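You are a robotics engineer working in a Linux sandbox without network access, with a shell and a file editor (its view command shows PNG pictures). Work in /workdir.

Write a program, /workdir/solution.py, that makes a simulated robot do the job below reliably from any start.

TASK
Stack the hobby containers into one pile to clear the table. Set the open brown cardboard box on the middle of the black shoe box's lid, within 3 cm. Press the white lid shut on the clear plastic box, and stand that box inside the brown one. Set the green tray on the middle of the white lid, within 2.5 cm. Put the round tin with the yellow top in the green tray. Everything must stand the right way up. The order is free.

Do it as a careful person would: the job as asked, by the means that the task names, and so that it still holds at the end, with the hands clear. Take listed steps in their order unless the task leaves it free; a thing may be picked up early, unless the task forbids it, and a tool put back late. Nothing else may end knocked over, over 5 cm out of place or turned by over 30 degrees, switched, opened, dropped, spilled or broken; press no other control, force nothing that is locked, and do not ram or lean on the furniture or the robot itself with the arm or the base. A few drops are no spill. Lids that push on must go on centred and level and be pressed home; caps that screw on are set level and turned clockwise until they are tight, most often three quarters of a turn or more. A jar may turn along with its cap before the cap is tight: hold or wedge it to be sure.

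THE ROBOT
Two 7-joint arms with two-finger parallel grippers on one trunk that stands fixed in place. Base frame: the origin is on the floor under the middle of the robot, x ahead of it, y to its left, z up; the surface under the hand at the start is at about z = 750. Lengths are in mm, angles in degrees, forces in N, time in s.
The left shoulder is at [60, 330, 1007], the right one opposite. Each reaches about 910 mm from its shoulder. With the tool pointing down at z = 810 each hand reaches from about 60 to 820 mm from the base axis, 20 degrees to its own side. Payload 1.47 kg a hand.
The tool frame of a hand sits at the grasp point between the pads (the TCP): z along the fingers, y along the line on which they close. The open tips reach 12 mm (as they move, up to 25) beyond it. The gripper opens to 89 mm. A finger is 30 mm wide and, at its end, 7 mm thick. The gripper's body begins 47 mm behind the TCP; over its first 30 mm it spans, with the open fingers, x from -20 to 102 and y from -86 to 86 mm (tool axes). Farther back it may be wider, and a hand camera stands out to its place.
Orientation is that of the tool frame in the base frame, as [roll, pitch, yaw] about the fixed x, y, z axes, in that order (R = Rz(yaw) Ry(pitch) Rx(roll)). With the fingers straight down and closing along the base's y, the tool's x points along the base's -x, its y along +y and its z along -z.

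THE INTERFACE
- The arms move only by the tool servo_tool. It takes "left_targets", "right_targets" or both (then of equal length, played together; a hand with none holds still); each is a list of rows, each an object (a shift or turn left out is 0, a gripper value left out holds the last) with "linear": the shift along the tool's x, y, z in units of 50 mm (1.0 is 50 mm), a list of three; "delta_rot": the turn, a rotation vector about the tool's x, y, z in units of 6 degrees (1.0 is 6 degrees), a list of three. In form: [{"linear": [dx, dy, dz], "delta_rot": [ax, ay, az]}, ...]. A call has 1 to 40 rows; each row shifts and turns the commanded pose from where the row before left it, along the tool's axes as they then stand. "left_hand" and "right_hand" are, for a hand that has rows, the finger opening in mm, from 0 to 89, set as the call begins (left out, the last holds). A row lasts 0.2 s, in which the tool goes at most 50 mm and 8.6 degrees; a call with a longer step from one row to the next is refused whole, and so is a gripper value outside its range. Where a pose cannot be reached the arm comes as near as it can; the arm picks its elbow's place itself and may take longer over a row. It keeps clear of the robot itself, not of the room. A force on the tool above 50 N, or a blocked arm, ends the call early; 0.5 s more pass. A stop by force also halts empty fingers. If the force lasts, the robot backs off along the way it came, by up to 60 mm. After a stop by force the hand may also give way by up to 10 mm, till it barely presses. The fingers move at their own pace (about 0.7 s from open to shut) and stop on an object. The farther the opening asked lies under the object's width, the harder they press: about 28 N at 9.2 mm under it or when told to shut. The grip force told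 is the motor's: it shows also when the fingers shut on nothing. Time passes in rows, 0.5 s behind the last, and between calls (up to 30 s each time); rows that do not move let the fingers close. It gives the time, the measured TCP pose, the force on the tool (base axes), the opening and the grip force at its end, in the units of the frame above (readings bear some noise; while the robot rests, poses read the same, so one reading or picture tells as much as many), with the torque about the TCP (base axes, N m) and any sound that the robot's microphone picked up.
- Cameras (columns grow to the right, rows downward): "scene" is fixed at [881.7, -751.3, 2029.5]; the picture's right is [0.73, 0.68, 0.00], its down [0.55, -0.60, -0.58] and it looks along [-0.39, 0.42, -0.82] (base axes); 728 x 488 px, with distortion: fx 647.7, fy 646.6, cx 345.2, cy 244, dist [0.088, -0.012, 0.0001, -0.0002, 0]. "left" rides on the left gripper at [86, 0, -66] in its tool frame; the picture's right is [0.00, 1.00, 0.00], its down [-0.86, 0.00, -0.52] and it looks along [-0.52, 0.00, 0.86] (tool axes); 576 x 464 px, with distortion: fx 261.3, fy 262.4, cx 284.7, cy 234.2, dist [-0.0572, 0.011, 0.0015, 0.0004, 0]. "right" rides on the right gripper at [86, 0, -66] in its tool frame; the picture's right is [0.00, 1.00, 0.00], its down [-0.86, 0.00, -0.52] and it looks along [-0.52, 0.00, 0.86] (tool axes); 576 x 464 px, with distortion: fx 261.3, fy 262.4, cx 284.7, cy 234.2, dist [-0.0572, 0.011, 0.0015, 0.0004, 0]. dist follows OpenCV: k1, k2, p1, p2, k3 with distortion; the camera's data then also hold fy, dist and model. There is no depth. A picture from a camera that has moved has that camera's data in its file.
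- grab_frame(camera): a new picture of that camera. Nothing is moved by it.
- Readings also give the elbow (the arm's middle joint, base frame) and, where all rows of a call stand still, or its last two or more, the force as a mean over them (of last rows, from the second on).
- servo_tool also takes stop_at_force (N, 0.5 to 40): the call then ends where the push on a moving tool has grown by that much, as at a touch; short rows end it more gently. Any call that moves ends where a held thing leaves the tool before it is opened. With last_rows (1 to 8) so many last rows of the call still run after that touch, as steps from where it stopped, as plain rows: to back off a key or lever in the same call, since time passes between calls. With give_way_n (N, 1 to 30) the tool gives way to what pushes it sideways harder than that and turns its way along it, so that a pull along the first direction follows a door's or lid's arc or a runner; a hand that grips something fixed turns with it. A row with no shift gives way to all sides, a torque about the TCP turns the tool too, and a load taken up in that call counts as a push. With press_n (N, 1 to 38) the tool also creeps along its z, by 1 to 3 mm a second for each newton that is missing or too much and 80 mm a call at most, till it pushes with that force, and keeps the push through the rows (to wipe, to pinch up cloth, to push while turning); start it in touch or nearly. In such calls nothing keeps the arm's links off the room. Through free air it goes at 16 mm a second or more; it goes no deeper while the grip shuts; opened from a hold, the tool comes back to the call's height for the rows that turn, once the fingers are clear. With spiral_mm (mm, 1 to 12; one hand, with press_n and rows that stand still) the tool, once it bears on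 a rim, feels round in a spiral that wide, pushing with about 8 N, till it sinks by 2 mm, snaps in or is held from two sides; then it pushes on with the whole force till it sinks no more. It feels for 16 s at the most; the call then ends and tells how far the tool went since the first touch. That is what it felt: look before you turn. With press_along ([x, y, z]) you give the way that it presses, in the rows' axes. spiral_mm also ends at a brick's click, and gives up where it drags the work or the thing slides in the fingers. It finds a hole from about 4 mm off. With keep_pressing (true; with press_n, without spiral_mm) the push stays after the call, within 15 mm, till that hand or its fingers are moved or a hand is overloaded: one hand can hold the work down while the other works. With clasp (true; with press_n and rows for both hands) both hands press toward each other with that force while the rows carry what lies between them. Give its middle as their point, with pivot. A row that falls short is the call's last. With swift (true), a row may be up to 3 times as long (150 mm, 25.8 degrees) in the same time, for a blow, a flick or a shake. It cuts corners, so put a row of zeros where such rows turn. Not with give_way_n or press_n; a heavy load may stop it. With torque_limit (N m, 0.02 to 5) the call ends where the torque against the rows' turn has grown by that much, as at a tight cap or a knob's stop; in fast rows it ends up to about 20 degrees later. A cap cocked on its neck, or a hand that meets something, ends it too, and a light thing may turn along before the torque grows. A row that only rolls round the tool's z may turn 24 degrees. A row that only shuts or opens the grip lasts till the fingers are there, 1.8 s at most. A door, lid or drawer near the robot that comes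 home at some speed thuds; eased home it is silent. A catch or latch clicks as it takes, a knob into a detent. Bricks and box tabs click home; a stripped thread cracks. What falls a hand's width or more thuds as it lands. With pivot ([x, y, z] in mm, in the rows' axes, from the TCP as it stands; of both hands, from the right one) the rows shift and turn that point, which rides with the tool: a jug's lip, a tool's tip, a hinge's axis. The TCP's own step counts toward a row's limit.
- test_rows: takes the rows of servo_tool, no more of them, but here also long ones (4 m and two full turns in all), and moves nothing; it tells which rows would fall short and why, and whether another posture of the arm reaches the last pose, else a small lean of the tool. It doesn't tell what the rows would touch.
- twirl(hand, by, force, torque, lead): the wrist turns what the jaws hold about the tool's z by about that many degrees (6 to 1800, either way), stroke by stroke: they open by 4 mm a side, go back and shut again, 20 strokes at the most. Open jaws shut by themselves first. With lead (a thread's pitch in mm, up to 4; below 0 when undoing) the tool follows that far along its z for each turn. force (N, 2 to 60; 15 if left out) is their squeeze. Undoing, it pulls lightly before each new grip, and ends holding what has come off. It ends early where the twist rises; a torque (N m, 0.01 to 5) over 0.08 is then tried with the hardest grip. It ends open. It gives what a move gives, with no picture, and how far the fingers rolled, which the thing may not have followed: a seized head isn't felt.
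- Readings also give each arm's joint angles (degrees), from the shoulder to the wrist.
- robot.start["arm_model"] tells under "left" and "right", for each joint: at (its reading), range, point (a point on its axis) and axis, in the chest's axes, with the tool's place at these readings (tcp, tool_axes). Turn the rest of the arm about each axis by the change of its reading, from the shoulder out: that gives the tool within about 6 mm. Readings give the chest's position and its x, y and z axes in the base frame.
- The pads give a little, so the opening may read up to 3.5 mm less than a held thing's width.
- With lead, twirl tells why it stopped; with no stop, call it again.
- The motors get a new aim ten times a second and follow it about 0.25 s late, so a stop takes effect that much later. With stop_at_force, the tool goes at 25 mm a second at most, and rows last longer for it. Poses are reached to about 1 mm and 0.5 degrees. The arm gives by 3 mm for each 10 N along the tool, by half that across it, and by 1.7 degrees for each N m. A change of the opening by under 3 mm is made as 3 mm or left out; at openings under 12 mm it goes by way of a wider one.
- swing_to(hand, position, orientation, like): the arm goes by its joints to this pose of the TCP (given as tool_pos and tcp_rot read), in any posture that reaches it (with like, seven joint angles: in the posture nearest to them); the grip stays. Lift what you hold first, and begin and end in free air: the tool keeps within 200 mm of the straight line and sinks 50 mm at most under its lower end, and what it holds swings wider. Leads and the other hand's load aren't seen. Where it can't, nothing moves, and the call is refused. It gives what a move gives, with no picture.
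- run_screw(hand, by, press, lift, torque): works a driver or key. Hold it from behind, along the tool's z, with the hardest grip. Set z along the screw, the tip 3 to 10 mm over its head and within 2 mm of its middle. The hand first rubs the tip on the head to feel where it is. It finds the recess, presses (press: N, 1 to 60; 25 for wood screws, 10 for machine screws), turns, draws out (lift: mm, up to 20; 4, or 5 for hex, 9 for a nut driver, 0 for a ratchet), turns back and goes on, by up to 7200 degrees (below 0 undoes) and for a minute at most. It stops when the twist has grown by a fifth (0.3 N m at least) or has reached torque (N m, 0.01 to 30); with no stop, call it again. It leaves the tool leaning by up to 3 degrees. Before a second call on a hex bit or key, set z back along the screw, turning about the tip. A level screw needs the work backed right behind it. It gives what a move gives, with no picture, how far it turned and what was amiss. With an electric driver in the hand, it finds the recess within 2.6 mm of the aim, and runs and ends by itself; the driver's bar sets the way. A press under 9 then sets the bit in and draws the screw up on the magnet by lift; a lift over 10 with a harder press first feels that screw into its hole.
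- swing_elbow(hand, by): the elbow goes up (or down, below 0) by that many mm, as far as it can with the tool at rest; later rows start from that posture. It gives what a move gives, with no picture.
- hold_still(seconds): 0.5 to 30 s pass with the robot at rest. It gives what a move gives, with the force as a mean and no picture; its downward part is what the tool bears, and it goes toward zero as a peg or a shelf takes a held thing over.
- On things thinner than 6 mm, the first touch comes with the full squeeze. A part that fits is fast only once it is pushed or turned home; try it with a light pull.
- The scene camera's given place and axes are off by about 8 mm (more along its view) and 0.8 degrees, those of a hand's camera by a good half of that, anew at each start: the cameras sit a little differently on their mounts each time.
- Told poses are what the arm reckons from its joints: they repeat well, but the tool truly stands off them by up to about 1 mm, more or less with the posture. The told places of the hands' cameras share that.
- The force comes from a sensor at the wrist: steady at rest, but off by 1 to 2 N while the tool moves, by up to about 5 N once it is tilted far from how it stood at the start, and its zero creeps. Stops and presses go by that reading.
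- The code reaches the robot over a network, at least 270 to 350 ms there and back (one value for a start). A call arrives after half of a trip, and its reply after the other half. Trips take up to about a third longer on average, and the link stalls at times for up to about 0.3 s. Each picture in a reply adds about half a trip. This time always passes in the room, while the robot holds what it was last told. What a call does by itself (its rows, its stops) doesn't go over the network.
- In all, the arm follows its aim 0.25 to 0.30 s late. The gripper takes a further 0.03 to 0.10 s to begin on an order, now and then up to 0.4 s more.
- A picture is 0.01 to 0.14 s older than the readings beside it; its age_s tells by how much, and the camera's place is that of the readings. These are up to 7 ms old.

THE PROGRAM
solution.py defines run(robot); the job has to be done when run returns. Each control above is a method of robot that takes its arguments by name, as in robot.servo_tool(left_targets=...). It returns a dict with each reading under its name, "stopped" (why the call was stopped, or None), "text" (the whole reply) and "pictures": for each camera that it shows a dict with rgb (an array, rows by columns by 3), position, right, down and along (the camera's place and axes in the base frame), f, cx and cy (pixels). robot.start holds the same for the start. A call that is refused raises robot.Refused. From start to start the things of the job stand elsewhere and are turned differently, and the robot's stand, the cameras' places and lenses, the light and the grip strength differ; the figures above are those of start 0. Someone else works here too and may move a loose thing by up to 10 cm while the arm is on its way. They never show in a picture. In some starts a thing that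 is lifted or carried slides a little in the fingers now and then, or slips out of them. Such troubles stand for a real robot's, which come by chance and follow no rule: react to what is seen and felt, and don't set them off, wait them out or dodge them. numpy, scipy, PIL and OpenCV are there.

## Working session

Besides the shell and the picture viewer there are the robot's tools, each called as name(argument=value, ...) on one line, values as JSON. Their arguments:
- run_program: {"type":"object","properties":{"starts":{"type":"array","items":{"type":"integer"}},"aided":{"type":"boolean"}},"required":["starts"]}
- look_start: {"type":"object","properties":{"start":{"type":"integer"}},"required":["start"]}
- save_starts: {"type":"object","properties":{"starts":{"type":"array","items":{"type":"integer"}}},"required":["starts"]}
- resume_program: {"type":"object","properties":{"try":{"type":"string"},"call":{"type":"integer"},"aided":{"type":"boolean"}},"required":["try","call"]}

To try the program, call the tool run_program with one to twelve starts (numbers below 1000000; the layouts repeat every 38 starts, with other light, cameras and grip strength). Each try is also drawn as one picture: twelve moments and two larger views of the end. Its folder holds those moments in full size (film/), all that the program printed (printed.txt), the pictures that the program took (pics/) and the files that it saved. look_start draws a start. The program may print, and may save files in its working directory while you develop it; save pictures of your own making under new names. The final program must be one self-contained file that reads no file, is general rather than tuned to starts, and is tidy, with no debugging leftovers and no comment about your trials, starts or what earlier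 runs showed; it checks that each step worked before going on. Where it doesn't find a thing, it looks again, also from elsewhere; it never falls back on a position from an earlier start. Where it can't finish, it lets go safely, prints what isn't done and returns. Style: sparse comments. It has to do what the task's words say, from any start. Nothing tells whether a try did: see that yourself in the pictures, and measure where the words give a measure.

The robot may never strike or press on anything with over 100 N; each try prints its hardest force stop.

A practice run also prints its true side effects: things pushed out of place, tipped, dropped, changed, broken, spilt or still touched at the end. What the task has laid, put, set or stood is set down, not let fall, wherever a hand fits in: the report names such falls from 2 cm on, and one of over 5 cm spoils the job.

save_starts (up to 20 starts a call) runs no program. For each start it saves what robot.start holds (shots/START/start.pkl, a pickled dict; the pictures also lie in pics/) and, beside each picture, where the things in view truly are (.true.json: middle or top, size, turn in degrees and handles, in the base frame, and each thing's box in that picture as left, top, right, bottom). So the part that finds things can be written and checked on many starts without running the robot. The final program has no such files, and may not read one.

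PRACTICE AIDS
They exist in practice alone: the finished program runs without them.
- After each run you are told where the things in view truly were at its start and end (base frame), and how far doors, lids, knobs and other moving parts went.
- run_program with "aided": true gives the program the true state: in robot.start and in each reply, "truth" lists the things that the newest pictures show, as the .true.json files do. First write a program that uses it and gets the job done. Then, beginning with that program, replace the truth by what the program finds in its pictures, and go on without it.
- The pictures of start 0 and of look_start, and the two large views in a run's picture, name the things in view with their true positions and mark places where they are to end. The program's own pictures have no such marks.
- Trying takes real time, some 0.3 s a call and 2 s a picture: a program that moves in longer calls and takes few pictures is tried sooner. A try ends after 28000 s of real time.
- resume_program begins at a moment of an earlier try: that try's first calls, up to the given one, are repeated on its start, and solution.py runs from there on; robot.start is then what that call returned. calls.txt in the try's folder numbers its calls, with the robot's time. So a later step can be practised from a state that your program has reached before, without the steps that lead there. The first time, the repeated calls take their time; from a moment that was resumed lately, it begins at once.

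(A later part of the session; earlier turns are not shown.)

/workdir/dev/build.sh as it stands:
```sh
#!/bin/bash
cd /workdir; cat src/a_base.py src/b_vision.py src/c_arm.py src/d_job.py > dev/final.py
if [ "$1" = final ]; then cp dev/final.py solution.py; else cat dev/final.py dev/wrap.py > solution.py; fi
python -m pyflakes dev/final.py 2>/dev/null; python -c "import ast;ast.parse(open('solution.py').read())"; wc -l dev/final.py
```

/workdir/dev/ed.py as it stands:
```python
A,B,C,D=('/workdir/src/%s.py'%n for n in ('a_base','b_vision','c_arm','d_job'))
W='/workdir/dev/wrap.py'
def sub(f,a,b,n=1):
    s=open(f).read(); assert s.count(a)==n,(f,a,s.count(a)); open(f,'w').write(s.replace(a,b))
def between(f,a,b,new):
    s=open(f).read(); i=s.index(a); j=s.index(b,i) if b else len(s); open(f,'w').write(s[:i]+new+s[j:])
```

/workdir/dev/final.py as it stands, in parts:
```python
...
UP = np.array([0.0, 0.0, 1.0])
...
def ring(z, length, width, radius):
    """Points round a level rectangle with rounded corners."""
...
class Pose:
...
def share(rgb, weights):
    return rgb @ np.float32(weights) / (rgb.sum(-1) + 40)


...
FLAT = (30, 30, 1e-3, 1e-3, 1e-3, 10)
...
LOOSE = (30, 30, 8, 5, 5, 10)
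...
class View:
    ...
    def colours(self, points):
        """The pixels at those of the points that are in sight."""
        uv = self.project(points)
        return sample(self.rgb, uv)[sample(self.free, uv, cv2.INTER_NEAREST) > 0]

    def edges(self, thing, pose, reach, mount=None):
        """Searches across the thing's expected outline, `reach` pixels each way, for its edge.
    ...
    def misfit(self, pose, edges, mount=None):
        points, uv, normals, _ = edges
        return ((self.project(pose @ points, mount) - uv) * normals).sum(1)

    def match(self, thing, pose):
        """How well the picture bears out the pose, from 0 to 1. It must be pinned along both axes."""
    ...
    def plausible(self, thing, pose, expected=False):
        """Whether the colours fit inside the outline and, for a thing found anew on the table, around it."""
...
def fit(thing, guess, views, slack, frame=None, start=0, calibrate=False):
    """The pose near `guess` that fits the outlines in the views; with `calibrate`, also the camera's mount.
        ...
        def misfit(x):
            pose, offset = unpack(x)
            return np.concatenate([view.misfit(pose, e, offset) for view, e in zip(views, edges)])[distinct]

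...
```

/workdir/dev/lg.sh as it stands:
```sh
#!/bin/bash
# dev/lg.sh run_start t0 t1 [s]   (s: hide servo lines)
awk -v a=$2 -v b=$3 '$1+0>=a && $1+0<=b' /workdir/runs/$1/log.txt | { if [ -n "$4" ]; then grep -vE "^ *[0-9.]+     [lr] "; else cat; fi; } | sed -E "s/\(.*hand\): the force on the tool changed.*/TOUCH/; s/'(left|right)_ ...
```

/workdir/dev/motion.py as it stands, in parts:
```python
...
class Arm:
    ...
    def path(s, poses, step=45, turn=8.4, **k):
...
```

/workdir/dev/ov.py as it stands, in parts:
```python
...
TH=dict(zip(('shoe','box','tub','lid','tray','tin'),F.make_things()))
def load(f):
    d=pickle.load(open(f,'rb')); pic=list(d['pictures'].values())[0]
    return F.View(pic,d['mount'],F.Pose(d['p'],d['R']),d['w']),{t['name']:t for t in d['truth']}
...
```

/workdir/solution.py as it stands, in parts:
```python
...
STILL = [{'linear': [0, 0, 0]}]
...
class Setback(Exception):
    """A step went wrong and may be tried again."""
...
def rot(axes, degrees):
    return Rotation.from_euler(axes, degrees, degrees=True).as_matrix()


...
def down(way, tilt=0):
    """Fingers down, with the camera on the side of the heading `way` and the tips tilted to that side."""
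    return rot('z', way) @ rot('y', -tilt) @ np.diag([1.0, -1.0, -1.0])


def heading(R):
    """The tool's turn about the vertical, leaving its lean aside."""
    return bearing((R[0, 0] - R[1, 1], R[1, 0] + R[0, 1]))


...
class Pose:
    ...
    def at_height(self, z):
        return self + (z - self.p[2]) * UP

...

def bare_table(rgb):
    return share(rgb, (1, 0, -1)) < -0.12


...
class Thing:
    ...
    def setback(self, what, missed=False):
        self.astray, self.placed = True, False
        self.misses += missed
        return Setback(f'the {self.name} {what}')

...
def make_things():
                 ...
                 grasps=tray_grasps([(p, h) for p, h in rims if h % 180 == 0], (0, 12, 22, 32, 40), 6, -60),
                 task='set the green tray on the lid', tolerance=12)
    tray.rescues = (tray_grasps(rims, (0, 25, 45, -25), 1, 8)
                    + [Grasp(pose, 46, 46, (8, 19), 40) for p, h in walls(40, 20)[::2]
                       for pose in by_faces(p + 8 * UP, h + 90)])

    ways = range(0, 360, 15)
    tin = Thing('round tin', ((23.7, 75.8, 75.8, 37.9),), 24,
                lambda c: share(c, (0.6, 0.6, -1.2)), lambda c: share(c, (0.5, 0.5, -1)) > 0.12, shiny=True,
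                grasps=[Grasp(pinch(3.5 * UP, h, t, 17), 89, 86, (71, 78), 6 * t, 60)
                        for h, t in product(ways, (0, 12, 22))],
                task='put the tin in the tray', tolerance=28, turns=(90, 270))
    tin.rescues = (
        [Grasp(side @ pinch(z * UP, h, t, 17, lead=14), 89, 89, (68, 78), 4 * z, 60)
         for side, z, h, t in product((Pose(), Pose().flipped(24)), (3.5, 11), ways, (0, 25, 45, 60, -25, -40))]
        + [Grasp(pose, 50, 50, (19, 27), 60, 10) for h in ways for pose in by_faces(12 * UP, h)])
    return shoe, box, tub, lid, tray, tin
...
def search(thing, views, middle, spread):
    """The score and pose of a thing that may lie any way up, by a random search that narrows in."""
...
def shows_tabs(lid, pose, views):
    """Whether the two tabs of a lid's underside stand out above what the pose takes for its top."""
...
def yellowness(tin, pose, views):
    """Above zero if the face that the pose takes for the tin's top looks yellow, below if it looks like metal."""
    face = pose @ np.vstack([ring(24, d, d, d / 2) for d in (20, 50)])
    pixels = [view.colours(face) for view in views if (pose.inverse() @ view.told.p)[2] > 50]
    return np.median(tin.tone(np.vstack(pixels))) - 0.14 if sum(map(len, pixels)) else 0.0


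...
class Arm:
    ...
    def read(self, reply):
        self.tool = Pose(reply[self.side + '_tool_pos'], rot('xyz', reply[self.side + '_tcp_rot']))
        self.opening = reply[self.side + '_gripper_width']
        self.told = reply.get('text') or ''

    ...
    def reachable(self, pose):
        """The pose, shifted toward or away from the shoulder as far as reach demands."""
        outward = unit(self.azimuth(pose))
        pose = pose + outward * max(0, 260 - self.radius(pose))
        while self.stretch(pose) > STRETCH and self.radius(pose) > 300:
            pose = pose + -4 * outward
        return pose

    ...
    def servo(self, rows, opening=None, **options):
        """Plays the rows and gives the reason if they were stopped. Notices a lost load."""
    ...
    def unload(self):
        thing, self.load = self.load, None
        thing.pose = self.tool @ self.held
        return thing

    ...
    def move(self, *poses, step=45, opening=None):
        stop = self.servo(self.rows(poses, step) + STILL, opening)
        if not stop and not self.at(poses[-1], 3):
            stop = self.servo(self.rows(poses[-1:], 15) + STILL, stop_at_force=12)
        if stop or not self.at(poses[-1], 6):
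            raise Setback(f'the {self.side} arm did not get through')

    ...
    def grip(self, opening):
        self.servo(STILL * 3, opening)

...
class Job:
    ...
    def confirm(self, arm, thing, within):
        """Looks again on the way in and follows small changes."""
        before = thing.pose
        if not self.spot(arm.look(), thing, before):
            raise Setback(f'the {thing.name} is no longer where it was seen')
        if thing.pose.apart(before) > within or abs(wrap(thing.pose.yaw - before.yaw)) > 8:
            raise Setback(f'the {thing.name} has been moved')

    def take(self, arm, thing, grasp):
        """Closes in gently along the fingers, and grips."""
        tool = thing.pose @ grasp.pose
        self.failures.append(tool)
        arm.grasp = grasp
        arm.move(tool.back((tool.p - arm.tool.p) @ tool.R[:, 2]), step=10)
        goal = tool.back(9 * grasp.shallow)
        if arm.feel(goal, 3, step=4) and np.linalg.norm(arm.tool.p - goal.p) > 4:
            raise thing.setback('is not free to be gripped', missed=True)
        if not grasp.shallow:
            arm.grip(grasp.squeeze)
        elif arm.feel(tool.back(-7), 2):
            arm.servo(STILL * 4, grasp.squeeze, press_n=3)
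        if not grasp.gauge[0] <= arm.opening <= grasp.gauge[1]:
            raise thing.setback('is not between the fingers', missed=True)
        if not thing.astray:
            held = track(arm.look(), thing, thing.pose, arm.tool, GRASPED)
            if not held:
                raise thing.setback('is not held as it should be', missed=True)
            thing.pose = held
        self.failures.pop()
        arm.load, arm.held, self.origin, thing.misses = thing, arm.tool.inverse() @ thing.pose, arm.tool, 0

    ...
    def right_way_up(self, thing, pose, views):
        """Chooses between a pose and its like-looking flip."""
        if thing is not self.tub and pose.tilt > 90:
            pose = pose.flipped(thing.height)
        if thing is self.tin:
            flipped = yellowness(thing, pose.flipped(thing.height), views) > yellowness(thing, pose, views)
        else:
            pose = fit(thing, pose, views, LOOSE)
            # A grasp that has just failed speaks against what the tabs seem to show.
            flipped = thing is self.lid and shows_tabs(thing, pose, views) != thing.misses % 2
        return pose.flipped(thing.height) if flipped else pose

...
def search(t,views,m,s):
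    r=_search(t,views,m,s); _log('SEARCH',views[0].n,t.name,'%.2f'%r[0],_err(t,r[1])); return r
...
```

View /workdir/dev/m.png

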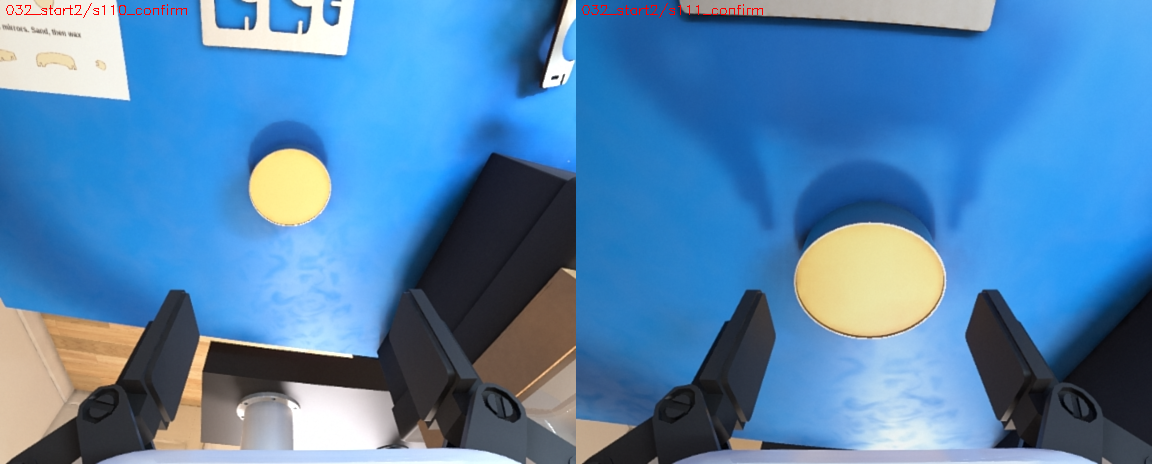

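```bash
cd /workdir && sed -n 1,30p dev/ov.py; cat > dev/t10.py <<'E'
import sys; sys.path.insert(0,'/workdir/dev')
from ov import *
from final import *
import glob
t=TH['tin']
for k in (110,111,115):
    v=load(glob.glob('/workdir/runs/032_start2/s%03d_*'%k)[0])[0]
    g=Pose([527.5,378.3,750])
    p=fit(t,g,[v],LOOSE); print(k,p.p.round(1),round(p.tilt,1),v.match(t,p),v.plausible(t,p,True), v.mount)
    l=fit(t,g,[v],FLAT); print('  flat',l.p.round(1),v.match(t,l))
    e=v.edges(t,p,4); print(v.misfit(p,e).round(1)[::6], e[3].mean())
E
python dev/t10.py
```

```text
"""overlay: python dev/ov.py out.png pkl name [truth|fit]"""
import sys,pickle
sys.path.insert(0,'/workdir/dev')
import numpy as np,cv2
import final as F
NAMES={'black shoe box':'shoe box','brown box':'kit box','clear box':'lidded parts box','white lid':'lid','green tray':'parts tray','round tin':'tin of beeswax'}
TH=dict(zip(('shoe','box','tub','lid','tray','tin'),F.make_things()))
def load(f):
    d=pickle.load(open(f,'rb')); pic=list(d['pictures'].values())[0]
    return F.View(pic,d['mount'],F.Pose(d['p'],d['R']),d['w']),{t['name']:t for t in d['truth']}
def truepose(th,tr):
    t=tr[NAMES[th.name]]; c=np.array(t['centre'],float); c[2]-=t['size'][2]/2
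    if th.name=='black shoe box': c[2]=750
    return F.Pose(c,F.rot('z',t['yaw']))
def draw(v,th,pose,S=2,im=None):
    if im is None:
        im=cv2.resize(v.picture['rgb'][...,::-1],None,fx=S,fy=S,interpolation=cv2.INTER_CUBIC).copy()
        m=cv2.resize(v.free,None,fx=S,fy=S,interpolation=cv2.INTER_NEAREST)==0
        im[m]=(im[m]*0.6).astype(np.uint8)
    e=v.edges(th,pose,4); mis=v.misfit(pose,e); uv=v.project(pose@e[0])
    for p,q,d,m in zip(uv,e[1],e[3],mis):
        cv2.circle(im,tuple(((p+.5)*S).astype(int).tolist()),1,(0,255,0) if d and abs(m)<1.5 else (0,0,255),-1)
        if d and abs(m)>=1.5: cv2.circle(im,tuple(((q+.5)*S).astype(int).tolist()),1,(0,255,255),-1)
    return im
if __name__=='__main__':
    ims=[]
    for a in sys.argv[2:]:
        f,n=a.split(':')[:2]; v,tr=load(f); th=TH[n]; p=truepose(th,tr)
        sl=getattr(F,a.split(':')[2]) if a.count(':')>1 else None
        if sl: p=F.fit(th,p,[v],sl)
110 [527.2 378.1 748.9] 0.5 1.0 True [-5.05 -1.23 -3.81  0.05  0.18  0.19]
  flat [527.5 378.3 750. ] 1.0
[ 0.2  0.   0.   0.1  0.  -0.2 -0.1 -0.1  0.   0.   0.2  0.2  0.  -0.1
 -0.1 -0.1 -0.  -0.1  0.   0.2 -0.1  0.1  0.  -0.   0.  -0.2 -0.1] 1.0
111 [525.7 378.1 747.4] 0.6 1.0 False [-5.05 -1.23 -3.81  0.05  0.18  0.19]
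  flat [527.1 379.2 750. ] 0.70625
[ 0.1  0.3  0.2  0.  -0.  -0.2 -0.1 -0.2 -0.1  0.1  0.2  0.2  0.  -0.
 -0.1 -0.1 -0.1 -0.1 -0.1  0.1  0.2  0.3 -0.  -0.  -0.1  0.  -0.1] 1.0
115 [525.9 378.2 747.6] 0.6 1.0 False [-5.05 -1.23 -3.81  0.05  0.18  0.19]
  flat [527.3 379.2 750. ] 0.75
[ 0.2  0.2  0.3  0.1 -0.1 -0.2 -0.1 -0.2 -0.2  0.1  0.2  0.2  0.2 -0.
 -0.1 -0.1 -0.1 -0.1 -0.   0.1  0.1  0.4  0.  -0.1 -0.1 -0.1 -0.1] 1.0
```

```bash
cd /workdir && cat > dev/t11.py <<'E'
import sys; sys.path.insert(0,'/workdir/dev')
from ov import *
from final import *
import glob,re,collections
t=TH['tin']; R=collections.defaultdict(list)
for d in sorted(glob.glob('/workdir/runs/02[1-9]_*')+glob.glob('/workdir/runs/03*')):
    for f in sorted(glob.glob(d+'/s*.pkl')):
        try:
            dd=pickle.load(open(f,'rb')); tr={x['name']:x for x in dd['truth']}['tin of beeswax']; c=np.array(tr['centre'],float)
        except Exception: continue
        if np.linalg.norm(dd['p']-c)>330 or 20<tr['tilt']<160: continue
        v=load(f)[0]; px=v.colours(c+12*UP+np.vstack([ring(0,a,a,a/2) for a in (20,50)]))
        if len(px)<50: continue
        m=np.median(px,0)
        if m[2]>m[0]+15: continue
        R[(d[-12:],tr['tilt']>90)].append((round(float(share(m,(.5,.5,-1))),3),m.round().astype(int).tolist(),f.split('/')[-1][1:8]))
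for k,L in R.items():
    L.sort()
    if k[1] or L[0][0]<0.16: print(k,len(L),L[0],L[-1])
E
python dev/t11.py
```

```text
('s/021_start0', False) 12 (0.144, [113, 84, 56], '020_put') (0.218, [204, 170, 79], '015_con')
('s/021_start2', False) 13 (0.151, [185, 155, 98], '069_pic') (0.222, [120, 88, 40], '070_put')
('s/022_start5', False) 6 (0.154, [201, 169, 106], '045_pic') (0.233, [121, 89, 38], '046_put')
('/023_start17', False) 10 (0.148, [188, 161, 102], '059_pic') (0.222, [160, 129, 59], '061_ins')
('/023_start20', False) 6 (0.123, [155, 136, 93], '043_pic') (0.219, [104, 79, 35], '044_put')
('/024_start17', False) 30 (0.142, [149, 122, 80], '113__jo') (0.202, [209, 174, 88], '089_ins')
('s/028_start2', True) 3 (0.048, [138, 128, 113], '006__jo') (0.072, [184, 161, 135], '004__jo')
('/031_start24', False) 5 (0.148, [174, 145, 93], '048_pic') (0.222, [158, 126, 57], '014_con')
('/031_start26', False) 10 (0.15, [187, 157, 99], '052_pic') (0.229, [219, 173, 79], '054_dro')
('/031_start29', False) 12 (0.098, [97, 78, 61], '017_put') (0.213, [212, 175, 85], '033_con')
('/031_start30', True) 3 (0.05, [133, 122, 107], '050_dro') (0.056, [155, 141, 122], '048_dro')
('/031_start33', False) 6 (0.145, [192, 172, 108], '011_cal') (0.202, [183, 158, 78], '043_ins')
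('s/032_start2', True) 10 (0.049, [140, 129, 113], '097_sur') (0.076, [150, 132, 108], '077_ins')
('s/032_start2', False) 36 (0.089, [255, 255, 189], '127_con') (0.211, [255, 212, 105], '105_sur')
```

```bash
cd /workdir && python - <<'E'
import sys; sys.path.insert(0,'/workdir/dev')
from ed import *
sub(A,'''lambda c: share(c, (0.6, 0.6, -1.2)), lambda c: share(c, (0.5, 0.5, -1)) > 0.12, shiny=True,''','''lambda c: share(c, (0.6, 0.6, -1.2)), yellow, shiny=True,''')
sub(A,'''def bare_table(rgb):''','''def yellow(rgb):
    """Overexposed yellow is paler."""
    return share(rgb, (0.5, 0.5, -1)) > np.where(rgb[..., 0] > 250, 0.05, 0.11)


def bare_table(rgb):''')
sub(B,"- 0.14 if sum","- 0.13 if sum")
sub(D,'''            raise Setback(f'the {thing.name} is no longer where it was seen')''','''            raise thing.setback('is no longer where it was seen', missed=True)''')
sub(D,"shows_tabs(thing, pose, views) != thing.misses % 2","shows_tabs(thing, pose, views) != len(self.failures) % 2")
sub(D,"        self.failures.pop()\n","        self.failures.clear()\n")
E
cat > dev/e24.py <<'E'

# ======== harness: drop things on the way, then let the program cope
import time as _time
_rng=np.random.default_rng(int(_time.time()*1000)%2**31)
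_P=dict(box=0.15,tub=0.5,lid=0.7,tray=0.3,tin=0.8)
_done=set(); _carry=Job.carry
def _dropcarry(job,arm,end):
    t=arm.load; n=[k for k in _P if getattr(job,k) is t][0]
    if n in _done or _sys._getframe(1).f_code.co_name!='put': return _carry(job,arm,end)
    _done.add(n)
    if _rng.random()>_P[n]: return _carry(job,arm,end)
    start=arm.reachable(arm.tool.at_height(end.p[2])); arm.move(arm.tool+12*UP,step=4); arm.move(start,step=25)
    way=arm.between(start,end,20); arm.move(way[int(len(way)*_rng.uniform(0.2,0.999))],step=30)
    ang=_rng.uniform(10,55)*(np.sign(arm.held.p[1]) if t is not job.tin else _rng.choice([-1,1]))
    if t in (job.box,job.tub): ang*=0.6
    lift=abs(np.sin(np.radians(ang)))*t.half[1]*(1.2 if t is not job.tin else 0.8)
    arm.move(arm.tool+lift*UP); arm.move(Pose(arm.tool.p,arm.tool.R@rot('x',ang)))
    arm.unload(); arm.grip(min(89,arm.opening+12)); arm.servo(STILL*5)
    arm.move(Pose(arm.tool.p+40*UP,down(heading(arm.tool.R))),opening=89)
    raise t.setback('was DROPPED')
Job.carry=_dropcarry
E
cat > dev/sum.py <<'E'
import sys,glob,re,pickle,numpy as np
SH={'black shoe box':'shoe','brown box':'box','clear box':'tub','white lid':'lid','green tray':'tray','round tin':'tin'}
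for d in sorted(glob.glob(f'/workdir/runs/{sys.argv[1]}_*'),key=lambda s:int(s.split('start')[-1])):
    L=open(d+'/log.txt').read()
    for k,v in SH.items(): L=L.replace(k,v)
    out=[]; opt=None
    for l in L.split('\n'):
        t=l[:6].strip().split('.')[0]
        if ' SAY ' in l: out.append(t+' '+l.split('SAY ')[1].replace('Trying again: ','').replace('the ','')[:44])
        elif 'CRASH' in l or 'Error' in l: out.append(l[:100])
        elif 'NUDGE' in l: out.append('N')
        elif 'LEVEL' in l: out.append('L'+l.split()[-1])
        elif 'SURVEY' in l:
            m=re.search(r'\[([-\d., ]+)\] y\S+ t(\S+)(?: ERR \[([-\d., ]+)\] \S+ \(true t(\d+))?',l); p=eval(m[1])
            out.append('S(%.0f,%.0f,%.0f t%.0f/%s e%.0f)'%(*p,float(m[2]),m[4],np.linalg.norm(eval(m[3])) if m[3] else -1))
        elif 'OPTION' in l: opt=l.split('OPTION ')[1].split()
        elif 'CAN False' in l: out.append('x')
        elif 'CAN True' in l: out.append('R(%s%s l%.0f c%.0f >%.0f)'%(opt[0][0],opt[1],float(opt[3]),float(opt[5]),float(opt[7])))
    print(d.split('start')[-1]+':',' '.join(out))
E
dev/build.sh; cat dev/e24.py >> solution.py
```

```text
1367 dev/final.py
```

run_program(starts=[1,4,5,6,7,8], aided=true)

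```text
start 1: the program ran to its end; ended at 2840 s after 1167 calls; force stops 0; side effects: food box tipped; food box was dropped, not set down; lidded parts box was let fall 29 cm into its place; picture: runs/033_start1/film.png
truly, at the start (base frame, mm): kit box middle [398.0, 286.0, 768.0], turned -22.0 degrees; box lid middle [440.0, 0.0, 852.0], turned 0.0 degrees; lidded parts box middle [365.0, -487.0, 780.0], turned -36.0 degrees; kit box top [398.0, 286.0, 751.0], turned -22.0 degrees; parts tray middle [764.0, -228.0, 758.0], turned 0.0 degrees; lid middle [510.0, -230.0, 763.0], turned -90.0 degrees; tin of beeswax middle [593.0, 167.0, 762.0], turned 99.0 degrees; parts tray top [764.0, -228.0, 751.0], turned 0.0 degrees; shoe box middle [440.0, 0.0, 808.0], turned 0.0 degrees; front bumper middle [643.0, -23.0, 751.0], turned -12.0 degrees; side panel middle [735.0, 90.0, 807.0], turned 18.0 degrees; rear bumper middle [667.0, 10.0, 751.0], turned -49.0 degrees; hub disc middle [686.0, 33.0, 751.0], turned -25.0 degrees; windscreen frame middle [735.0, 119.0, 789.0], turned 108.0 degrees; dashboard middle [716.0, 41.0, 751.0], turned -109.0 degrees; hub disc middle [694.0, -28.0, 751.0], turned -132.0 degrees
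truly, at the end (base frame, mm): kit box middle [442.0, 5.0, 888.0], turned -90.0 degrees; box lid middle [440.0, 0.0, 852.0], turned 0.0 degrees; lidded parts box middle [826.0, -325.0, 798.0], turned -7.0 degrees; kit box top [442.0, 5.0, 871.0], turned -90.0 degrees; parts tray middle [764.0, -228.0, 758.0], turned 0.0 degrees; lid middle [510.0, -230.0, 763.0], turned -90.0 degrees; tin of beeswax middle [593.0, 167.0, 762.0], turned 99.0 degrees; parts tray top [764.0, -228.0, 751.0], turned 0.0 degrees
Trying again: the clear box was DROPPED.
Trying again: the clear box is not between the fingers.
Trying again: the clear box is not between the fingers.
Trying again: the clear box is not between the fingers.
Trying again: the clear box is not between the fingers.
Trying again: the clear box is not between the fingers.
Trying again: the clear box is not between the fingers.
Trying again: the clear box is not between the fingers.
Trying again: the clear box is not between the fingers.
Trying again: the clear box is not between the fingers.
Trying again: the clear box is not between the fingers.
Trying again: the clear box is not between the fingers.
Trying again: the clear box is not between the fingers.
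Trying again: the clear box is not between the fingers.
Trying again: the clear box is not between the fingers.
Trying again: the clear box is not between the fingers.
Trying again: the clear box is not between the fingers.
Trying again: the clear box is not between the fingers.
Trying again: the clear box is not between the fingers.
Trying again: the clear box is not between the fingers.
Trying again: the clear box is not free to be gripped.
Trying again: the clear box is not between the fingers.
Trying again: the clear box is not between the fingers.
Trying again: the clear box is not between the fingers.
Trying again: the clear box is not between the fingers.
Trying again: the clear box is not between the fingers.
Trying again: the clear box is not free to be gripped.
Trying again: the clear box is not between the fingers.
Trying again: the clear box is not between the fingers.
Trying again: the clear box is not between the fingers.
Trying again: the clear box is not between the fingers.
Trying again: the clear box is not between the fingers.
Trying again: the clear box is not between the fingers.
Trying again: the clear box is not free to be gripped.
Trying again: the clear box is not between the fingers.
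Trying again: the clear box is not between the fingers.
Trying again: the clear box is not between the fingers.
Trying again: the clear box is not between the fingers.
Trying again: the clear box is not between the fingers.
Trying again: the clear box is not between the fingers.
Trying again: the clear box is not free to be gripped.
Trying again: the clear box is not between the fingers.
Stopped: too many tries. Not done: stand the clear box in the brown one; press the white lid shut; set the green tray on the lid; put the tin in the tray.

start 4: the program ran to its end; ended at 1728 s after 776 calls; force stops 0; side effects: wax tin tipped; wax tin was dropped, not set down; picture: runs/033_start4/film.png
truly, at the start (base frame, mm): kit box middle [376.0, 388.0, 768.0], turned -138.0 degrees; box lid middle [440.0, 50.0, 852.0], turned 0.0 degrees; lidded parts box middle [408.0, -450.0, 780.0], turned 145.0 degrees; kit box top [376.0, 388.0, 751.0], turned -138.0 degrees; parts tray middle [869.0, -149.0, 758.0], turned 0.0 degrees; lid middle [510.0, -180.0, 763.0], turned -90.0 degrees; tin of beeswax middle [610.0, 250.0, 762.0], turned -90.0 degrees; parts tray top [869.0, -149.0, 751.0], turned 0.0 degrees; shoe box middle [440.0, 50.0, 808.0], turned 0.0 degrees; plywood sheet middle [725.0, -335.0, 751.0], turned -8.0 degrees; front bumper middle [643.0, 27.0, 751.0], turned -12.0 degrees; side panel middle [735.0, 140.0, 807.0], turned 18.0 degrees; rear bumper middle [667.0, 60.0, 751.0], turned -49.0 degrees; hub disc middle [686.0, 83.0, 751.0], turned -25.0 degrees; hub disc middle [766.0, -305.0, 751.0], turned -8.0 degrees; windscreen frame middle [735.0, 168.0, 789.0], turned 108.0 degrees
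truly, at the end (base frame, mm): kit box middle [421.0, 11.0, 888.0], turned 178.0 degrees; box lid middle [442.0, 41.0, 852.0], turned 0.0 degrees; lidded parts box middle [420.0, 26.0, 902.0], turned 176.0 degrees; parts tray middle [426.0, 23.0, 947.0], turned -5.0 degrees; lid middle [420.0, 26.0, 931.0], turned 176.0 degrees; tin of beeswax middle [485.0, 94.0, 909.0], turned 178.0 degrees; parts tray top [426.0, 23.0, 941.0], turned -5.0 degrees
Trying again: the clear box was DROPPED.
Trying again: the white lid was DROPPED.
Trying again: the green tray was DROPPED.
Trying again: the round tin was DROPPED.
Trying again: the round tin is not free to be gripped.
Trying again: the round tin is not free to be gripped.
Trying again: the round tin is not free to be gripped.
Trying again: the round tin is not between the fingers.
Trying again: the left arm did not get through.
Trying again: the left arm did not get through.
Trying again: the round tin is not free to be gripped.
Trying again: the round tin is not free to be gripped.
Trying again: the left arm did not get through.
Trying again: the round tin is not free to be gripped.
Trying again: the round tin is not free to be gripped.
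Trying again: the round tin is not free to be gripped.
Trying again: the round tin is not free to be gripped.
Trying again: the round tin is not free to be gripped.
Trying again: the left arm did not get through.
Trying again: the round tin is not between the fingers.
Trying again: the round tin is not free to be gripped.
Trying again: the round tin is not free to be gripped.
Trying again: the left arm did not get through.
Trying again: the left arm did not get through.
Trying again: the left arm did not get through.
Trying again: the left arm did not get through.
Trying again: the left arm did not get through.
Trying again: the left arm did not get through.
Trying again: the left arm did not get through.
Trying again: the left arm did not get through.
Trying again: the left arm did not get through.
Trying again: the left arm did not get through.
Trying again: the left arm did not get through.
Stopped: too many tries. Not done: put the tin in the tray.

start 5: the program ran to its end; ended at 454 s after 228 calls; force stops 0; side effects: none; picture: runs/033_start5/film.png
truly, at the start (base frame, mm): kit box middle [363.0, 331.0, 768.0], turned -100.0 degrees; box lid middle [440.0, 50.0, 852.0], turned 0.0 degrees; lidded parts box middle [339.0, -341.0, 780.0], turned -36.0 degrees; kit box top [363.0, 331.0, 751.0], turned -100.0 degrees; parts tray middle [779.0, -184.0, 758.0], turned 0.0 degrees; lid middle [510.0, -180.0, 763.0], turned -90.0 degrees; tin of beeswax middle [568.0, 290.0, 762.0], turned 51.0 degrees; parts tray top [779.0, -184.0, 751.0], turned 0.0 degrees; shoe box middle [440.0, 50.0, 808.0], turned 0.0 degrees; plywood sheet middle [725.0, -335.0, 751.0], turned -8.0 degrees; hub disc middle [766.0, -305.0, 751.0], turned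 -8.0 degrees; display base middle [655.0, -555.0, 756.0], turned -90.0 degrees; front bumper middle [643.0, 27.0, 751.0], turned -12.0 degrees; spoked wheel middle [704.0, -82.0, 751.0], turned 6.0 degrees; rear bumper middle [667.0, 60.0, 751.0], turned -49.0 degrees
truly, at the end (base frame, mm): kit box middle [440.0, 50.0, 887.0], turned -90.0 degrees; box lid middle [440.0, 50.0, 851.0], turned 0.0 degrees; lidded parts box middle [438.0, 56.0, 902.0], turned 0.0 degrees; parts tray middle [438.0, 58.0, 947.0], turned -179.0 degrees; lid middle [438.0, 56.0, 931.0], turned 0.0 degrees; tin of beeswax middle [438.0, 57.0, 953.0], turned 152.0 degrees; parts tray top [438.0, 58.0, 940.0], turned -179.0 degrees
Trying again: the green tray was DROPPED.
Trying again: the round tin was DROPPED.
The pile is complete.

start 6: the program ran to its end; ended at 1028 s after 465 calls; force stops 0; side effects: none; picture: runs/033_start6/film.png
truly, at the start (base frame, mm): kit box middle [351.0, 257.0, 768.0], turned 25.0 degrees; box lid middle [390.0, 0.0, 852.0], turned 0.0 degrees; lidded parts box middle [423.0, -504.0, 780.0], turned -26.0 degrees; kit box top [351.0, 257.0, 751.0], turned 25.0 degrees; parts tray middle [648.0, -220.0, 758.0], turned 0.0 degrees; lid middle [460.0, -230.0, 763.0], turned -90.0 degrees; tin of beeswax middle [548.0, 169.0, 762.0], turned 1.0 degrees; parts tray top [648.0, -220.0, 751.0], turned 0.0 degrees; shoe box middle [390.0, 0.0, 808.0], turned 0.0 degrees; front bumper middle [593.0, -23.0, 751.0], turned -12.0 degrees; side panel middle [685.0, 90.0, 807.0], turned 18.0 degrees; rear bumper middle [617.0, 10.0, 751.0], turned -49.0 degrees; hub disc middle [636.0, 33.0, 751.0], turned -25.0 degrees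; hub disc middle [644.0, -28.0, 751.0], turned -132.0 degrees; axle bar middle [633.0, -70.0, 751.0], turned -80.0 degrees; windscreen frame middle [685.0, 118.0, 789.0], turned 108.0 degrees
truly, at the end (base frame, mm): kit box middle [391.0, 4.0, 888.0], turned -90.0 degrees; box lid middle [390.0, -1.0, 852.0], turned 0.0 degrees; lidded parts box middle [396.0, 17.0, 902.0], turned -1.0 degrees; parts tray middle [395.0, 15.0, 947.0], turned -1.0 degrees; lid middle [396.0, 17.0, 931.0], turned -1.0 degrees; tin of beeswax middle [395.0, 14.0, 953.0], turned -92.0 degrees; parts tray top [395.0, 16.0, 941.0], turned -1.0 degrees
Trying again: the brown box has been moved.
Trying again: the clear box was DROPPED.
Trying again: the clear box is not between the fingers.
Trying again: the white lid was DROPPED.
Trying again: the green tray was DROPPED.
Trying again: the round tin was DROPPED.
The pile is complete.

start 7: the program ran to its end; ended at 836 s after 396 calls; force stops 0; side effects: none; picture: runs/033_start7/film.png
truly, at the start (base frame, mm): kit box middle [361.0, 337.0, 768.0], turned -40.0 degrees; box lid middle [390.0, 0.0, 852.0], turned 0.0 degrees; lidded parts box middle [292.0, -388.0, 780.0], turned 70.0 degrees; kit box top [361.0, 337.0, 751.0], turned -40.0 degrees; parts tray middle [745.0, -255.0, 758.0], turned 0.0 degrees; lid middle [460.0, -230.0, 763.0], turned -90.0 degrees; tin of beeswax middle [560.0, 200.0, 762.0], turned -90.0 degrees; parts tray top [745.0, -255.0, 751.0], turned 0.0 degrees; shoe box middle [390.0, 0.0, 808.0], turned 0.0 degrees; rear bumper middle [617.0, 10.0, 751.0], turned -49.0 degrees; side panel middle [685.0, 90.0, 807.0], turned 18.0 degrees; hub disc middle [636.0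, 33.0, 751.0], turned -25.0 degrees; spoked wheel middle [654.0, -132.0, 751.0], turned 6.0 degrees; hub disc middle [644.0, -28.0, 751.0], turned -132.0 degrees; windscreen frame middle [685.0, 118.0, 789.0], turned 108.0 degrees; axle bar middle [633.0, -70.0, 751.0], turned -80.0 degrees
truly, at the end (base frame, mm): kit box middle [394.0, -25.0, 888.0], turned -1.0 degrees; box lid middle [390.0, -2.0, 852.0], turned 0.0 degrees; lidded parts box middle [395.0, -14.0, 902.0], turned 1.0 degrees; kit box top [394.0, -25.0, 871.0], turned -1.0 degrees; parts tray middle [395.0, -14.0, 947.0], turned 2.0 degrees; lid middle [395.0, -14.0, 931.0], turned -179.0 degrees; tin of beeswax middle [394.0, -17.0, 953.0], turned 13.0 degrees; parts tray top [395.0, -14.0, 941.0], turned 2.0 degrees
truly, parts that move: kitchen scale tare button slides from 0 (shut) to 2 (open) mm: -0 at the start, -0 to -0 on the way, -0 at the end; top tool cabinet drawer slides from 0 (shut) to 375 (open) mm: 0 at the start, 0 to 0 on the way, 0 at the end
Trying again: the clear box was DROPPED.
Trying again: the white lid was DROPPED.
Trying again: the round tin was DROPPED.
The pile is complete.

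start 8: the program ran to its end; ended at 4605 s after 2044 calls; force stops 0; side effects: wax tin tipped; wax tin on the floor; side left was pushed out of place; wax tin was dropped, not set down; picture: runs/033_start8/film.png
truly, at the start (base frame, mm): kit box middle [396.0, 361.0, 768.0], turned -154.0 degrees; box lid middle [440.0, 100.0, 852.0], turned 0.0 degrees; lidded parts box middle [425.0, -491.0, 780.0], turned -18.0 degrees; kit box top [396.0, 361.0, 751.0], turned -154.0 degrees; parts tray middle [537.0, -292.0, 758.0], turned 0.0 degrees; lid middle [510.0, -130.0, 763.0], turned -90.0 degrees; tin of beeswax middle [593.0, 291.0, 762.0], turned 173.0 degrees; parts tray top [537.0, -292.0, 751.0], turned 0.0 degrees; shoe box middle [440.0, 100.0, 808.0], turned 0.0 degrees; front bumper middle [643.0, 77.0, 751.0], turned -12.0 degrees; rear bumper middle [667.0, 110.0, 751.0], turned -49.0 degrees; axle bar middle [683.0, 30.0, 751.0], turned -80.0 degrees; hub disc middle [694.0, 72.0, 751.0], turned -132.0 degrees; hub disc middle [686.0, 133.0, 751.0], turned -25.0 degrees
truly, at the end (base frame, mm): kit box middle [402.0, 97.0, 887.0], turned 179.0 degrees; box lid middle [440.0, 96.0, 851.0], turned -1.0 degrees; lidded parts box middle [400.0, 110.0, 902.0], turned 0.0 degrees; parts tray middle [400.0, 111.0, 947.0], turned 0.0 degrees; lid middle [400.0, 110.0, 931.0], turned 0.0 degrees; parts tray top [400.0, 111.0, 941.0], turned 0.0 degrees
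truly, parts that move: kitchen scale tare button slides from 0 (shut) to 2 (open) mm: -0 at the start, -0 to -0 on the way, -0 at the end
Trying again: the brown box has been moved.
Trying again: the round tin was DROPPED.
Trying again: the round tin is not free to be gripped.
Trying again: the left arm did not get through.
Trying again: the left arm did not get through.
Trying again: the left arm did not get through.
Trying again: the left arm did not get through.
Trying again: the left arm did not get through.
Trying again: the round tin is not between the fingers.
Trying again: the round tin is not between the fingers.
Trying again: the left arm did not get through.
Trying again: the round tin is not between the fingers.
Trying again: the round tin is not between the fingers.
Trying again: the right arm did not get through.
Trying again: the right arm did not get through.
Trying again: the right arm did not get through.
Trying again: the right arm did not get through.
Trying again: the right arm did not get through.
Trying again: the right arm did not get through.
Trying again: the right arm did not get through.
Trying again: the right arm did not get through.
Trying again: the right arm did not get through.
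Trying again: the right arm did not get through.
Trying again: the right arm did not get through.
Trying again: the right arm did not get through.
Trying again: the right arm did not get through.
Trying again: the right arm did not get through.
Trying again: the right arm did not get through.
Trying again: the right arm did not get through.
Trying again: the right arm did not get through.
Trying again: the right arm did not get through.
Trying again: the right arm did not get through.
Trying again: the left arm did not get through.
Trying again: the round tin is not between the fingers.
Trying again: the left arm did not get through.
Trying again: the round tin is not free to be gripped.
Trying again: the left arm did not get through.
Trying again: the round tin is not between the fingers.
Trying again: the round tin is not free to be gripped.
Stopped: too many tries. Not done: put the tin in the tray.
```

```bash
cd /workdir && python dev/sum.py 033
```

```text
1: 131 tub was DROPPED. S(330,-619,811 t180/28 e359) x R(r34 l65 c24 >49) S(519,-228,815 t167/83 e329) R(r34 l67 c20 >49) 278 tub is not between fingers. S(520,-228,815 t166/83 e329) R(r34 l67 c140 >49) 343 tub is not between fingers. S(518,-235,810 t165/83 e329) R(r27 l75 c260 >49) 408 tub is not between fingers. S(520,-227,816 t166/83 e328) R(r24 l14 c20 >180) 473 tub is not between fingers. S(520,-228,815 t166/83 e328) R(r31 l14 c20 >180) 533 tub is not between fingers. S(519,-226,815 t167/83 e329) R(r32 l32 c20 >180) 597 tub is not between fingers. S(520,-226,815 t167/83 e329) R(r29 l32 c20 >180) 662 tub is not between fingers. S(520,-228,816 t166/83 e328) R(r30 l52 c20 >180) 724 tub is not between fingers. S(520,-228,816 t167/83 e328) R(r34 l66 c380 >49) 787 tub is not between fingers. S(520,-227,815 t166/83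 e329) R(r24 l14 c140 >180) 851 tub is not between fingers. S(520,-227,815 t166/83 e329) R(r31 l14 c140 >180) 911 tub is not between fingers. S(520,-227,815 t166/83 e329) R(r32 l34 c140 >180) 976 tub is not between fingers. S(519,-226,814 t167/83 e329) R(r29 l32 c140 >180) 1042 tub is not between fingers. S(519,-227,817 t168/83 e329) R(r30 l52 c140 >180) 1105 tub is not between fingers. S(520,-227,816 t167/83 e329) R(r34 l66 c500 >49) 1169 tub is not between fingers. S(520,-226,815 t167/83 e329) R(r24 l13 c260 >180) 1235 tub is not between fingers. S(520,-226,815 t166/83 e329) R(r31 l14 c260 >180) 1297 tub is not between fingers. S(520,-227,816 t166/83 e328) R(r32 l33 c260 >180) 1363 tub is not between fingers. S(519,-226,816 t167/83 e329) R(r30 l51 c260 >180) 1430 tub is not between fingers. S(520,-227,815 t166/83 e329) R(r25 l32 c262 >180) 1489 tub is not free to be gripped. S(520,-228,815 t167/83 e329) R(r34 l67 c620 >49) 1553 tub is not between fingers. S(520,-226,815 t167/83 e329) R(r24 l13 c380 >180) 1619 tub is not between fingers. S(519,-228,815 t167/83 e329) R(r31 l13 c380 >180) 1681 tub is not between fingers. S(520,-228,816 t167/83 e328) R(r32 l34 c380 >180) 1748 tub is not between fingers. S(520,-227,816 t166/83 e329) R(r30 l52 c380 >180) 1815 tub is not between fingers. S(519,-227,815 t167/83 e329) R(r25 l31 c432 >180) 1873 tub is not free to be gripped. S(520,-227,815 t167/83 e329) R(r34 l66 c740 >49) 1937 tub is not between fingers. S(520,-226,815 t167/83 e329) R(r29 l32 c380 >180) 2003 tub is not between fingers. S(520,-228,816 t166/83 e328) R(r24 l14 c500 >180) 2065 tub is not between fingers. S(520,-226,815 t166/83 e329) R(r31 l14 c500 >180) 2127 tub is not between fingers. S(519,-227,815 t167/83 e329) R(r32 l33 c500 >180) 2193 tub is not between fingers.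 S(519,-227,815 t167/83 e329) R(r34 l66 c860 >49) 2261 tub is not between fingers. S(520,-229,816 t166/83 e328) R(r25 l30 c466 >180) 2322 tub is not free to be gripped. S(520,-228,815 t166/83 e328) R(r30 l53 c500 >180) 2385 tub is not between fingers. S(520,-228,815 t167/83 e329) R(r24 l13 c620 >180) 2447 tub is not between fingers. S(519,-228,816 t168/83 e329) R(r31 l12 c620 >180) 2510 tub is not between fingers. S(520,-226,815 t167/83 e329) R(r29 l32 c500 >180) 2576 tub is not between fingers. S(519,-228,815 t167/83 e329) R(r32 l34 c620 >180) 2638 tub is not between fingers. S(519,-227,816 t168/83 e329) R(r30 l52 c620 >180) 2706 tub is not between fingers. S(520,-227,816 t167/83 e329) R(r25 l32 c677 >180) 2764 tub is not free to be gripped. S(520,-228,816 t167/83 e329) R(r34 l67 c980 >49) 2828 tub is not between fingers. 2832 Stopped: too many tries. Not done: stand tub
4: 130 tub was DROPPED. S(425,-406,750 t0/0 e1) 254 lid was DROPPED. S(606,-152,770 t179/180 e3) R(r41 l55 c0 >70) S(491,-302,755 t4/3 e1) N L4.6 L3.3 485 tray was DROPPED. S(728,-32,754 t2/2 e1) 595 tin was DROPPED. S(362,52,895 t77/90 e169) R(l29 l37 c18 >0) 649 tin is not free to be gripped. S(502,124,909 t84/90 e5) R(l131 l44 c32 >0) 742 tin is not free to be gripped. S(500,122,907 t87/90 e4) R(l92 l42 c24 >0) 823 tin is not free to be gripped. S(499,122,907 t86/90 e4) R(l221 l57 c108 >0) 932 tin is not between fingers. 970 left arm did not get through. 1012 left arm did not get through. S(471,105,908 t82/90 e6) R(l143 l42 c18 >0) 1076 tin is not free to be gripped. S(471,101,909 t86/90 e3) R(l44 l42 c20 >0) 1133 tin is not free to be gripped. 1149 left arm did not get through. S(471,129,909 t120/90 e12) R(l315 l2 c35 >90) 1203 tin is not free to be gripped. S(472,101,910 t82/90 e6) R(l29 l44 c146 >0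) 1264 tin is not free to be gripped. S(472,91,908 t97/90 e4) R(l183 l37 c179 >0) 1321 tin is not free to be gripped. S(472,126,911 t120/90 e11) R(l291 l1 c149 >90) 1383 tin is not free to be gripped. S(472,97,910 t85/90 e4) R(l267 l31 c150 >0) 1445 tin is not free to be gripped. 1460 left arm did not get through. S(470,124,908 t119/90 e12) R(l479 l35 c230 >90) 1516 tin is not between fingers. S(484,88,909 t87/90 e3) R(l166 l62 c102 >0) 1576 tin is not free to be gripped. S(485,79,908 t97/90 e4) R(l622 l7 c209 >39) 1633 tin is not free to be gripped. 1645 left arm did not get through. 1653 left arm did not get through. 1661 left arm did not get through. 1669 left arm did not get through. 1677 left arm did not get through. 1684 left arm did not get through. 1692 left arm did not get through. 1700 left arm did not get through. 1707 left arm did not get through. 1715 left arm did not get through. 1723 left arm did not get through. 1723 Stopped: too many tries. Not done: put tin i
5: N L4.7 L3.0 259 tray was DROPPED. S(415,-132,749 t1/0 e1) 369 tin was DROPPED. S(492,225,751 t2/0 e2) 450 The pile is complete.
6: 72 box has been moved. 153 tub was DROPPED. S(460,-227,813 t167/81 e188) R(r34 l72 c20 >49) 218 tub is not between fingers. S(308,-304,784 t82/81 e3) R(r3 l76 c2 >0) S(354,-533,750 t0/0 e1) 430 lid was DROPPED. S(534,-364,772 t178/179 e4) R(r46 l46 c0 >74) S(393,-501,755 t3/3 e1) N N L3.8 L3.0 680 tray was DROPPED. S(428,-55,925 t57/58 e1) R(r28 l57 c0 >0) S(404,-371,748 t1/0 e3) 871 tin was DROPPED. S(415,36,947 t13/14 e4) R(l114 l13 c17 >0) S(392,350,751 t3/0 e1) 1024 The pile is complete.
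7: 136 tub was DROPPED. S(380,-76,872 t1/0 e1) 248 lid was DROPPED. S(223,-232,770 t180/180 e4) R(r48 l64 c0 >56) S(470,-537,755 t3/3 e1) N L4.2 L3.0 533 tin was DROPPED. S(578,556,748 t1/0 e3) 832 The pile is complete.
8: 69 box has been moved. N L5.3 L3.3 329 tin was DROPPED. S(703,163,804 t94/180 e1551) R(l89 l56 c15 >0) 603 tin is not free to be gripped. 800 left arm did not get through. 998 left arm did not get through. 1198 left arm did not get through. 1397 left arm did not get through. 1595 left arm did not get through. S(710,166,801 t95/180 e1548) R(l35 l58 c15 >0) 1875 tin is not between fingers. S(764,-563,755 t10/180 e2207) R(r85 l22 c14 >0) 2150 tin is not between fingers. 2363 left arm did not get through. S(890,-282,795 t138/180 e1976) R(r613 l50 c60 >39) 2653 tin is not between fingers. S(893,-295,791 t139/180 e1987) R(r590 l49 c60 >39) 2783 tin is not between fingers. 2792 right arm did not get through. 2795 right arm did not get through. 2797 right arm did not get through. 2799 right arm did not get through. 2801 right arm did not get through. 2804 right arm did not get through. 2806 right arm did not get through. 2808 right arm did not get through. 2810 right arm did not get through. 2812 right arm did not get through. 2815 right arm did not get through. 2817 right arm did not get through. 2819 right arm did not get through. 2821 right arm did not get through. 2823 right arm did not get through. 2826 right arm did not get through. 2828 right arm did not get through. 2830 right arm did not get through. 2833 right arm did not get through. 3047 left arm did not get through. S(768,-559,757 t15/180 e2205) R(r85 l17 c14 >0) 3328 tin is not between fingers. 3543 left arm did not get through. S(833,-575,762 t23/180 e2233) R(r74 l33 c17 >0) 3827 tin is not free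 to be gripped. 4034 left arm did not get through. S(836,-583,752 t8/180 e2235) R(r19 l28 c19 >0) 4314 tin is not between fingers. S(834,-584,754 t3/180 e2235) R(r68 l42 c19 >0) 4595 tin is not free to be gripped. 4599 Stopped: too many tries. Not done: put tin i
```

```bash
cd /workdir && dev/lg.sh 033_start1 131 160 s | cut -c1-160; dev/lg.sh 033_start1 180 250 | cut -c1-150
```

```text
 131.2 SAY Trying again: the clear box was DROPPED.
 135.1 LETGO
 145.3 SEARCH 23 clear box 0.82 [337.9, -617.7, 816.4] y-89.7 t175.4 ERR [67.1, -279.5, -205.0] -65.7 (true t28)
 159.7 SEARCH 26 clear box 0.99 [330.2, -619.3, 811.7] y92.5 t179.1 ERR [63.4, -283.6, -209.8] -63.5 (true t28)
 159.7 FOLLOW 27 survey brown box 0.00 NONE
 159.7 SURVEY clear box misses 0 [330.5, -618.7, 811.0] y92.0 t179.8 ERR [63.3, -283.3, -210.5] -64.0 (true t28)
 181.2 r 12 [339.7, -449.7, 1099.1] [179.8, -0.1, -0.2] F [-0.1, -0.1, 0.0] w 29.5 
 181.2 OPTION right 34 lean 64.8 cost 24 land 49.4 lean 65.6 [475.6, -430.0, 841.7] z 916.7
 181.2 TEST right hand would fall short: row 17 (row 17: the arm is stretched; short by 38.0 mm and 0.0 degrees; no clear posture reaches the last pos
 181.2 CAN False
 181.2 OPTION right 34 lean 64.8 cost 24 land 49.4 lean 65.6 [468.8, -404.7, 841.7] z 916.7
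 181.2 CAN True
 188.6 r 26 {h: 89.0} [326.6, -503.3, 838.6] [-179.8, -64.6, -88.3] F [-0.3, 0.3, 0.3] w 88.8 
 189.9 r 2 [326.7, -502.9, 839.3] [-179.8, -64.5, -88.3] F [-0.3, 0.1, 0.2] w 88.8 
 194.5 r 19 {'saf': 3} [328.8, -572.1, 806.7] [-179.3, -65.0, -88.9] F [-0.2, 0.2, 0.1] w 88.8 
 196.2 r 3 {h: 50.0} [329.0, -571.9, 806.8] [-179.2, -64.9, -88.9] F [-0.29, 0.28, 0.29] w 76.1 
 197.8 r 4 [328.6, -572.5, 819.0] [180.0, -65.1, -88.1] F [-0.2, 0.2, -0.6] w 76.1 
 200.2 r 8 [329.3, -571.0, 916.7] [-180.0, -64.7, -88.0] F [-0.4, 0.3, -0.8] w 76.1 
 207.7 r 33 [469.1, -404.7, 887.5] [179.8, 65.3, 29.8] F [-0.4, 0.7, -0.9] w 76.1 
 212.0 r 24 {'saf': 2} [469.2, -404.8, 840.1] [179.8, 65.3, 29.7] F [-0.3, 0.2, -0.8] w 76.1 row 18 TOUCH
 213.7 r 3 {h: 89.0} [469.5, -404.7, 840.6] [179.5, 65.8, 29.4] F [-0.3, 0.29, -0.54] w 89.3 
 215.9 r 7 [528.8, -370.5, 871.5] [179.6, 65.6, 29.6] F [-0.3, 0.4, -1.0] w 89.3 
 215.9 LETGO
 222.8 r 30 [421.2, -526.4, 1169.4] [179.9, 0.3, -103.0] F [-0.4, -0.2, -0.7] w 89.3 
 226.5 r 12 [552.5, -441.4, 1170.8] [179.7, 0.0, -12.6] F [-0.4, 0.0, 0.0] w 88.8 ['heard: thud']
 230.2 r 12 [470.9, -310.9, 1169.3] [180.0, -0.1, 76.9] F [-0.5, 0.1, 0.2] w 88.8 
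 230.2 SEARCH 31 clear box 0.76 [517.8, -233.3, 816.9] y-90.1 t170.5 ERR [-322.1, 54.2, -11.2] -83.1 (true t83)
 235.1 r 8 [512.7, -231.8, 1010.9] [179.9, 0.0, 122.2] F [-0.4, 0.0, 0.0] w 88.8 
 239.4 r 15 [513.3, -232.5, 1009.7] [-179.9, 0.1, 12.3] F [-0.5, 0.0, 0.0] w 88.8 
 243.7 r 15 [513.0, -233.0, 1009.4] [-179.9, 0.0, -97.8] F [-0.6, 0.0, -0.3] w 88.8 
 243.7 SEARCH 34 clear box 0.68 [517.8, -226.6, 816.6] y-89.3 t169.5 ERR [-323.2, 58.5, -11.4] -82.3 (true t83)
 243.7 FOLLOW 35 survey brown box 0.77 [442.0, 6.6, 870.0] y91.4 t0.0 ERR [0.4, -0.0, -0.0] 0.4 (true t0)
 243.7 SURVEY clear box misses 0 [519.0, -227.6, 815.1] y-89.4 t167.2 ERR [-323.3, 59.0, -12.6] -82.4 (true t83)
 249.9 r 14 [340.0, -448.7, 1100.4] [179.7, 0.1, 0.1] F [-0.4, 0.1, 0.0] w 88.8 
```

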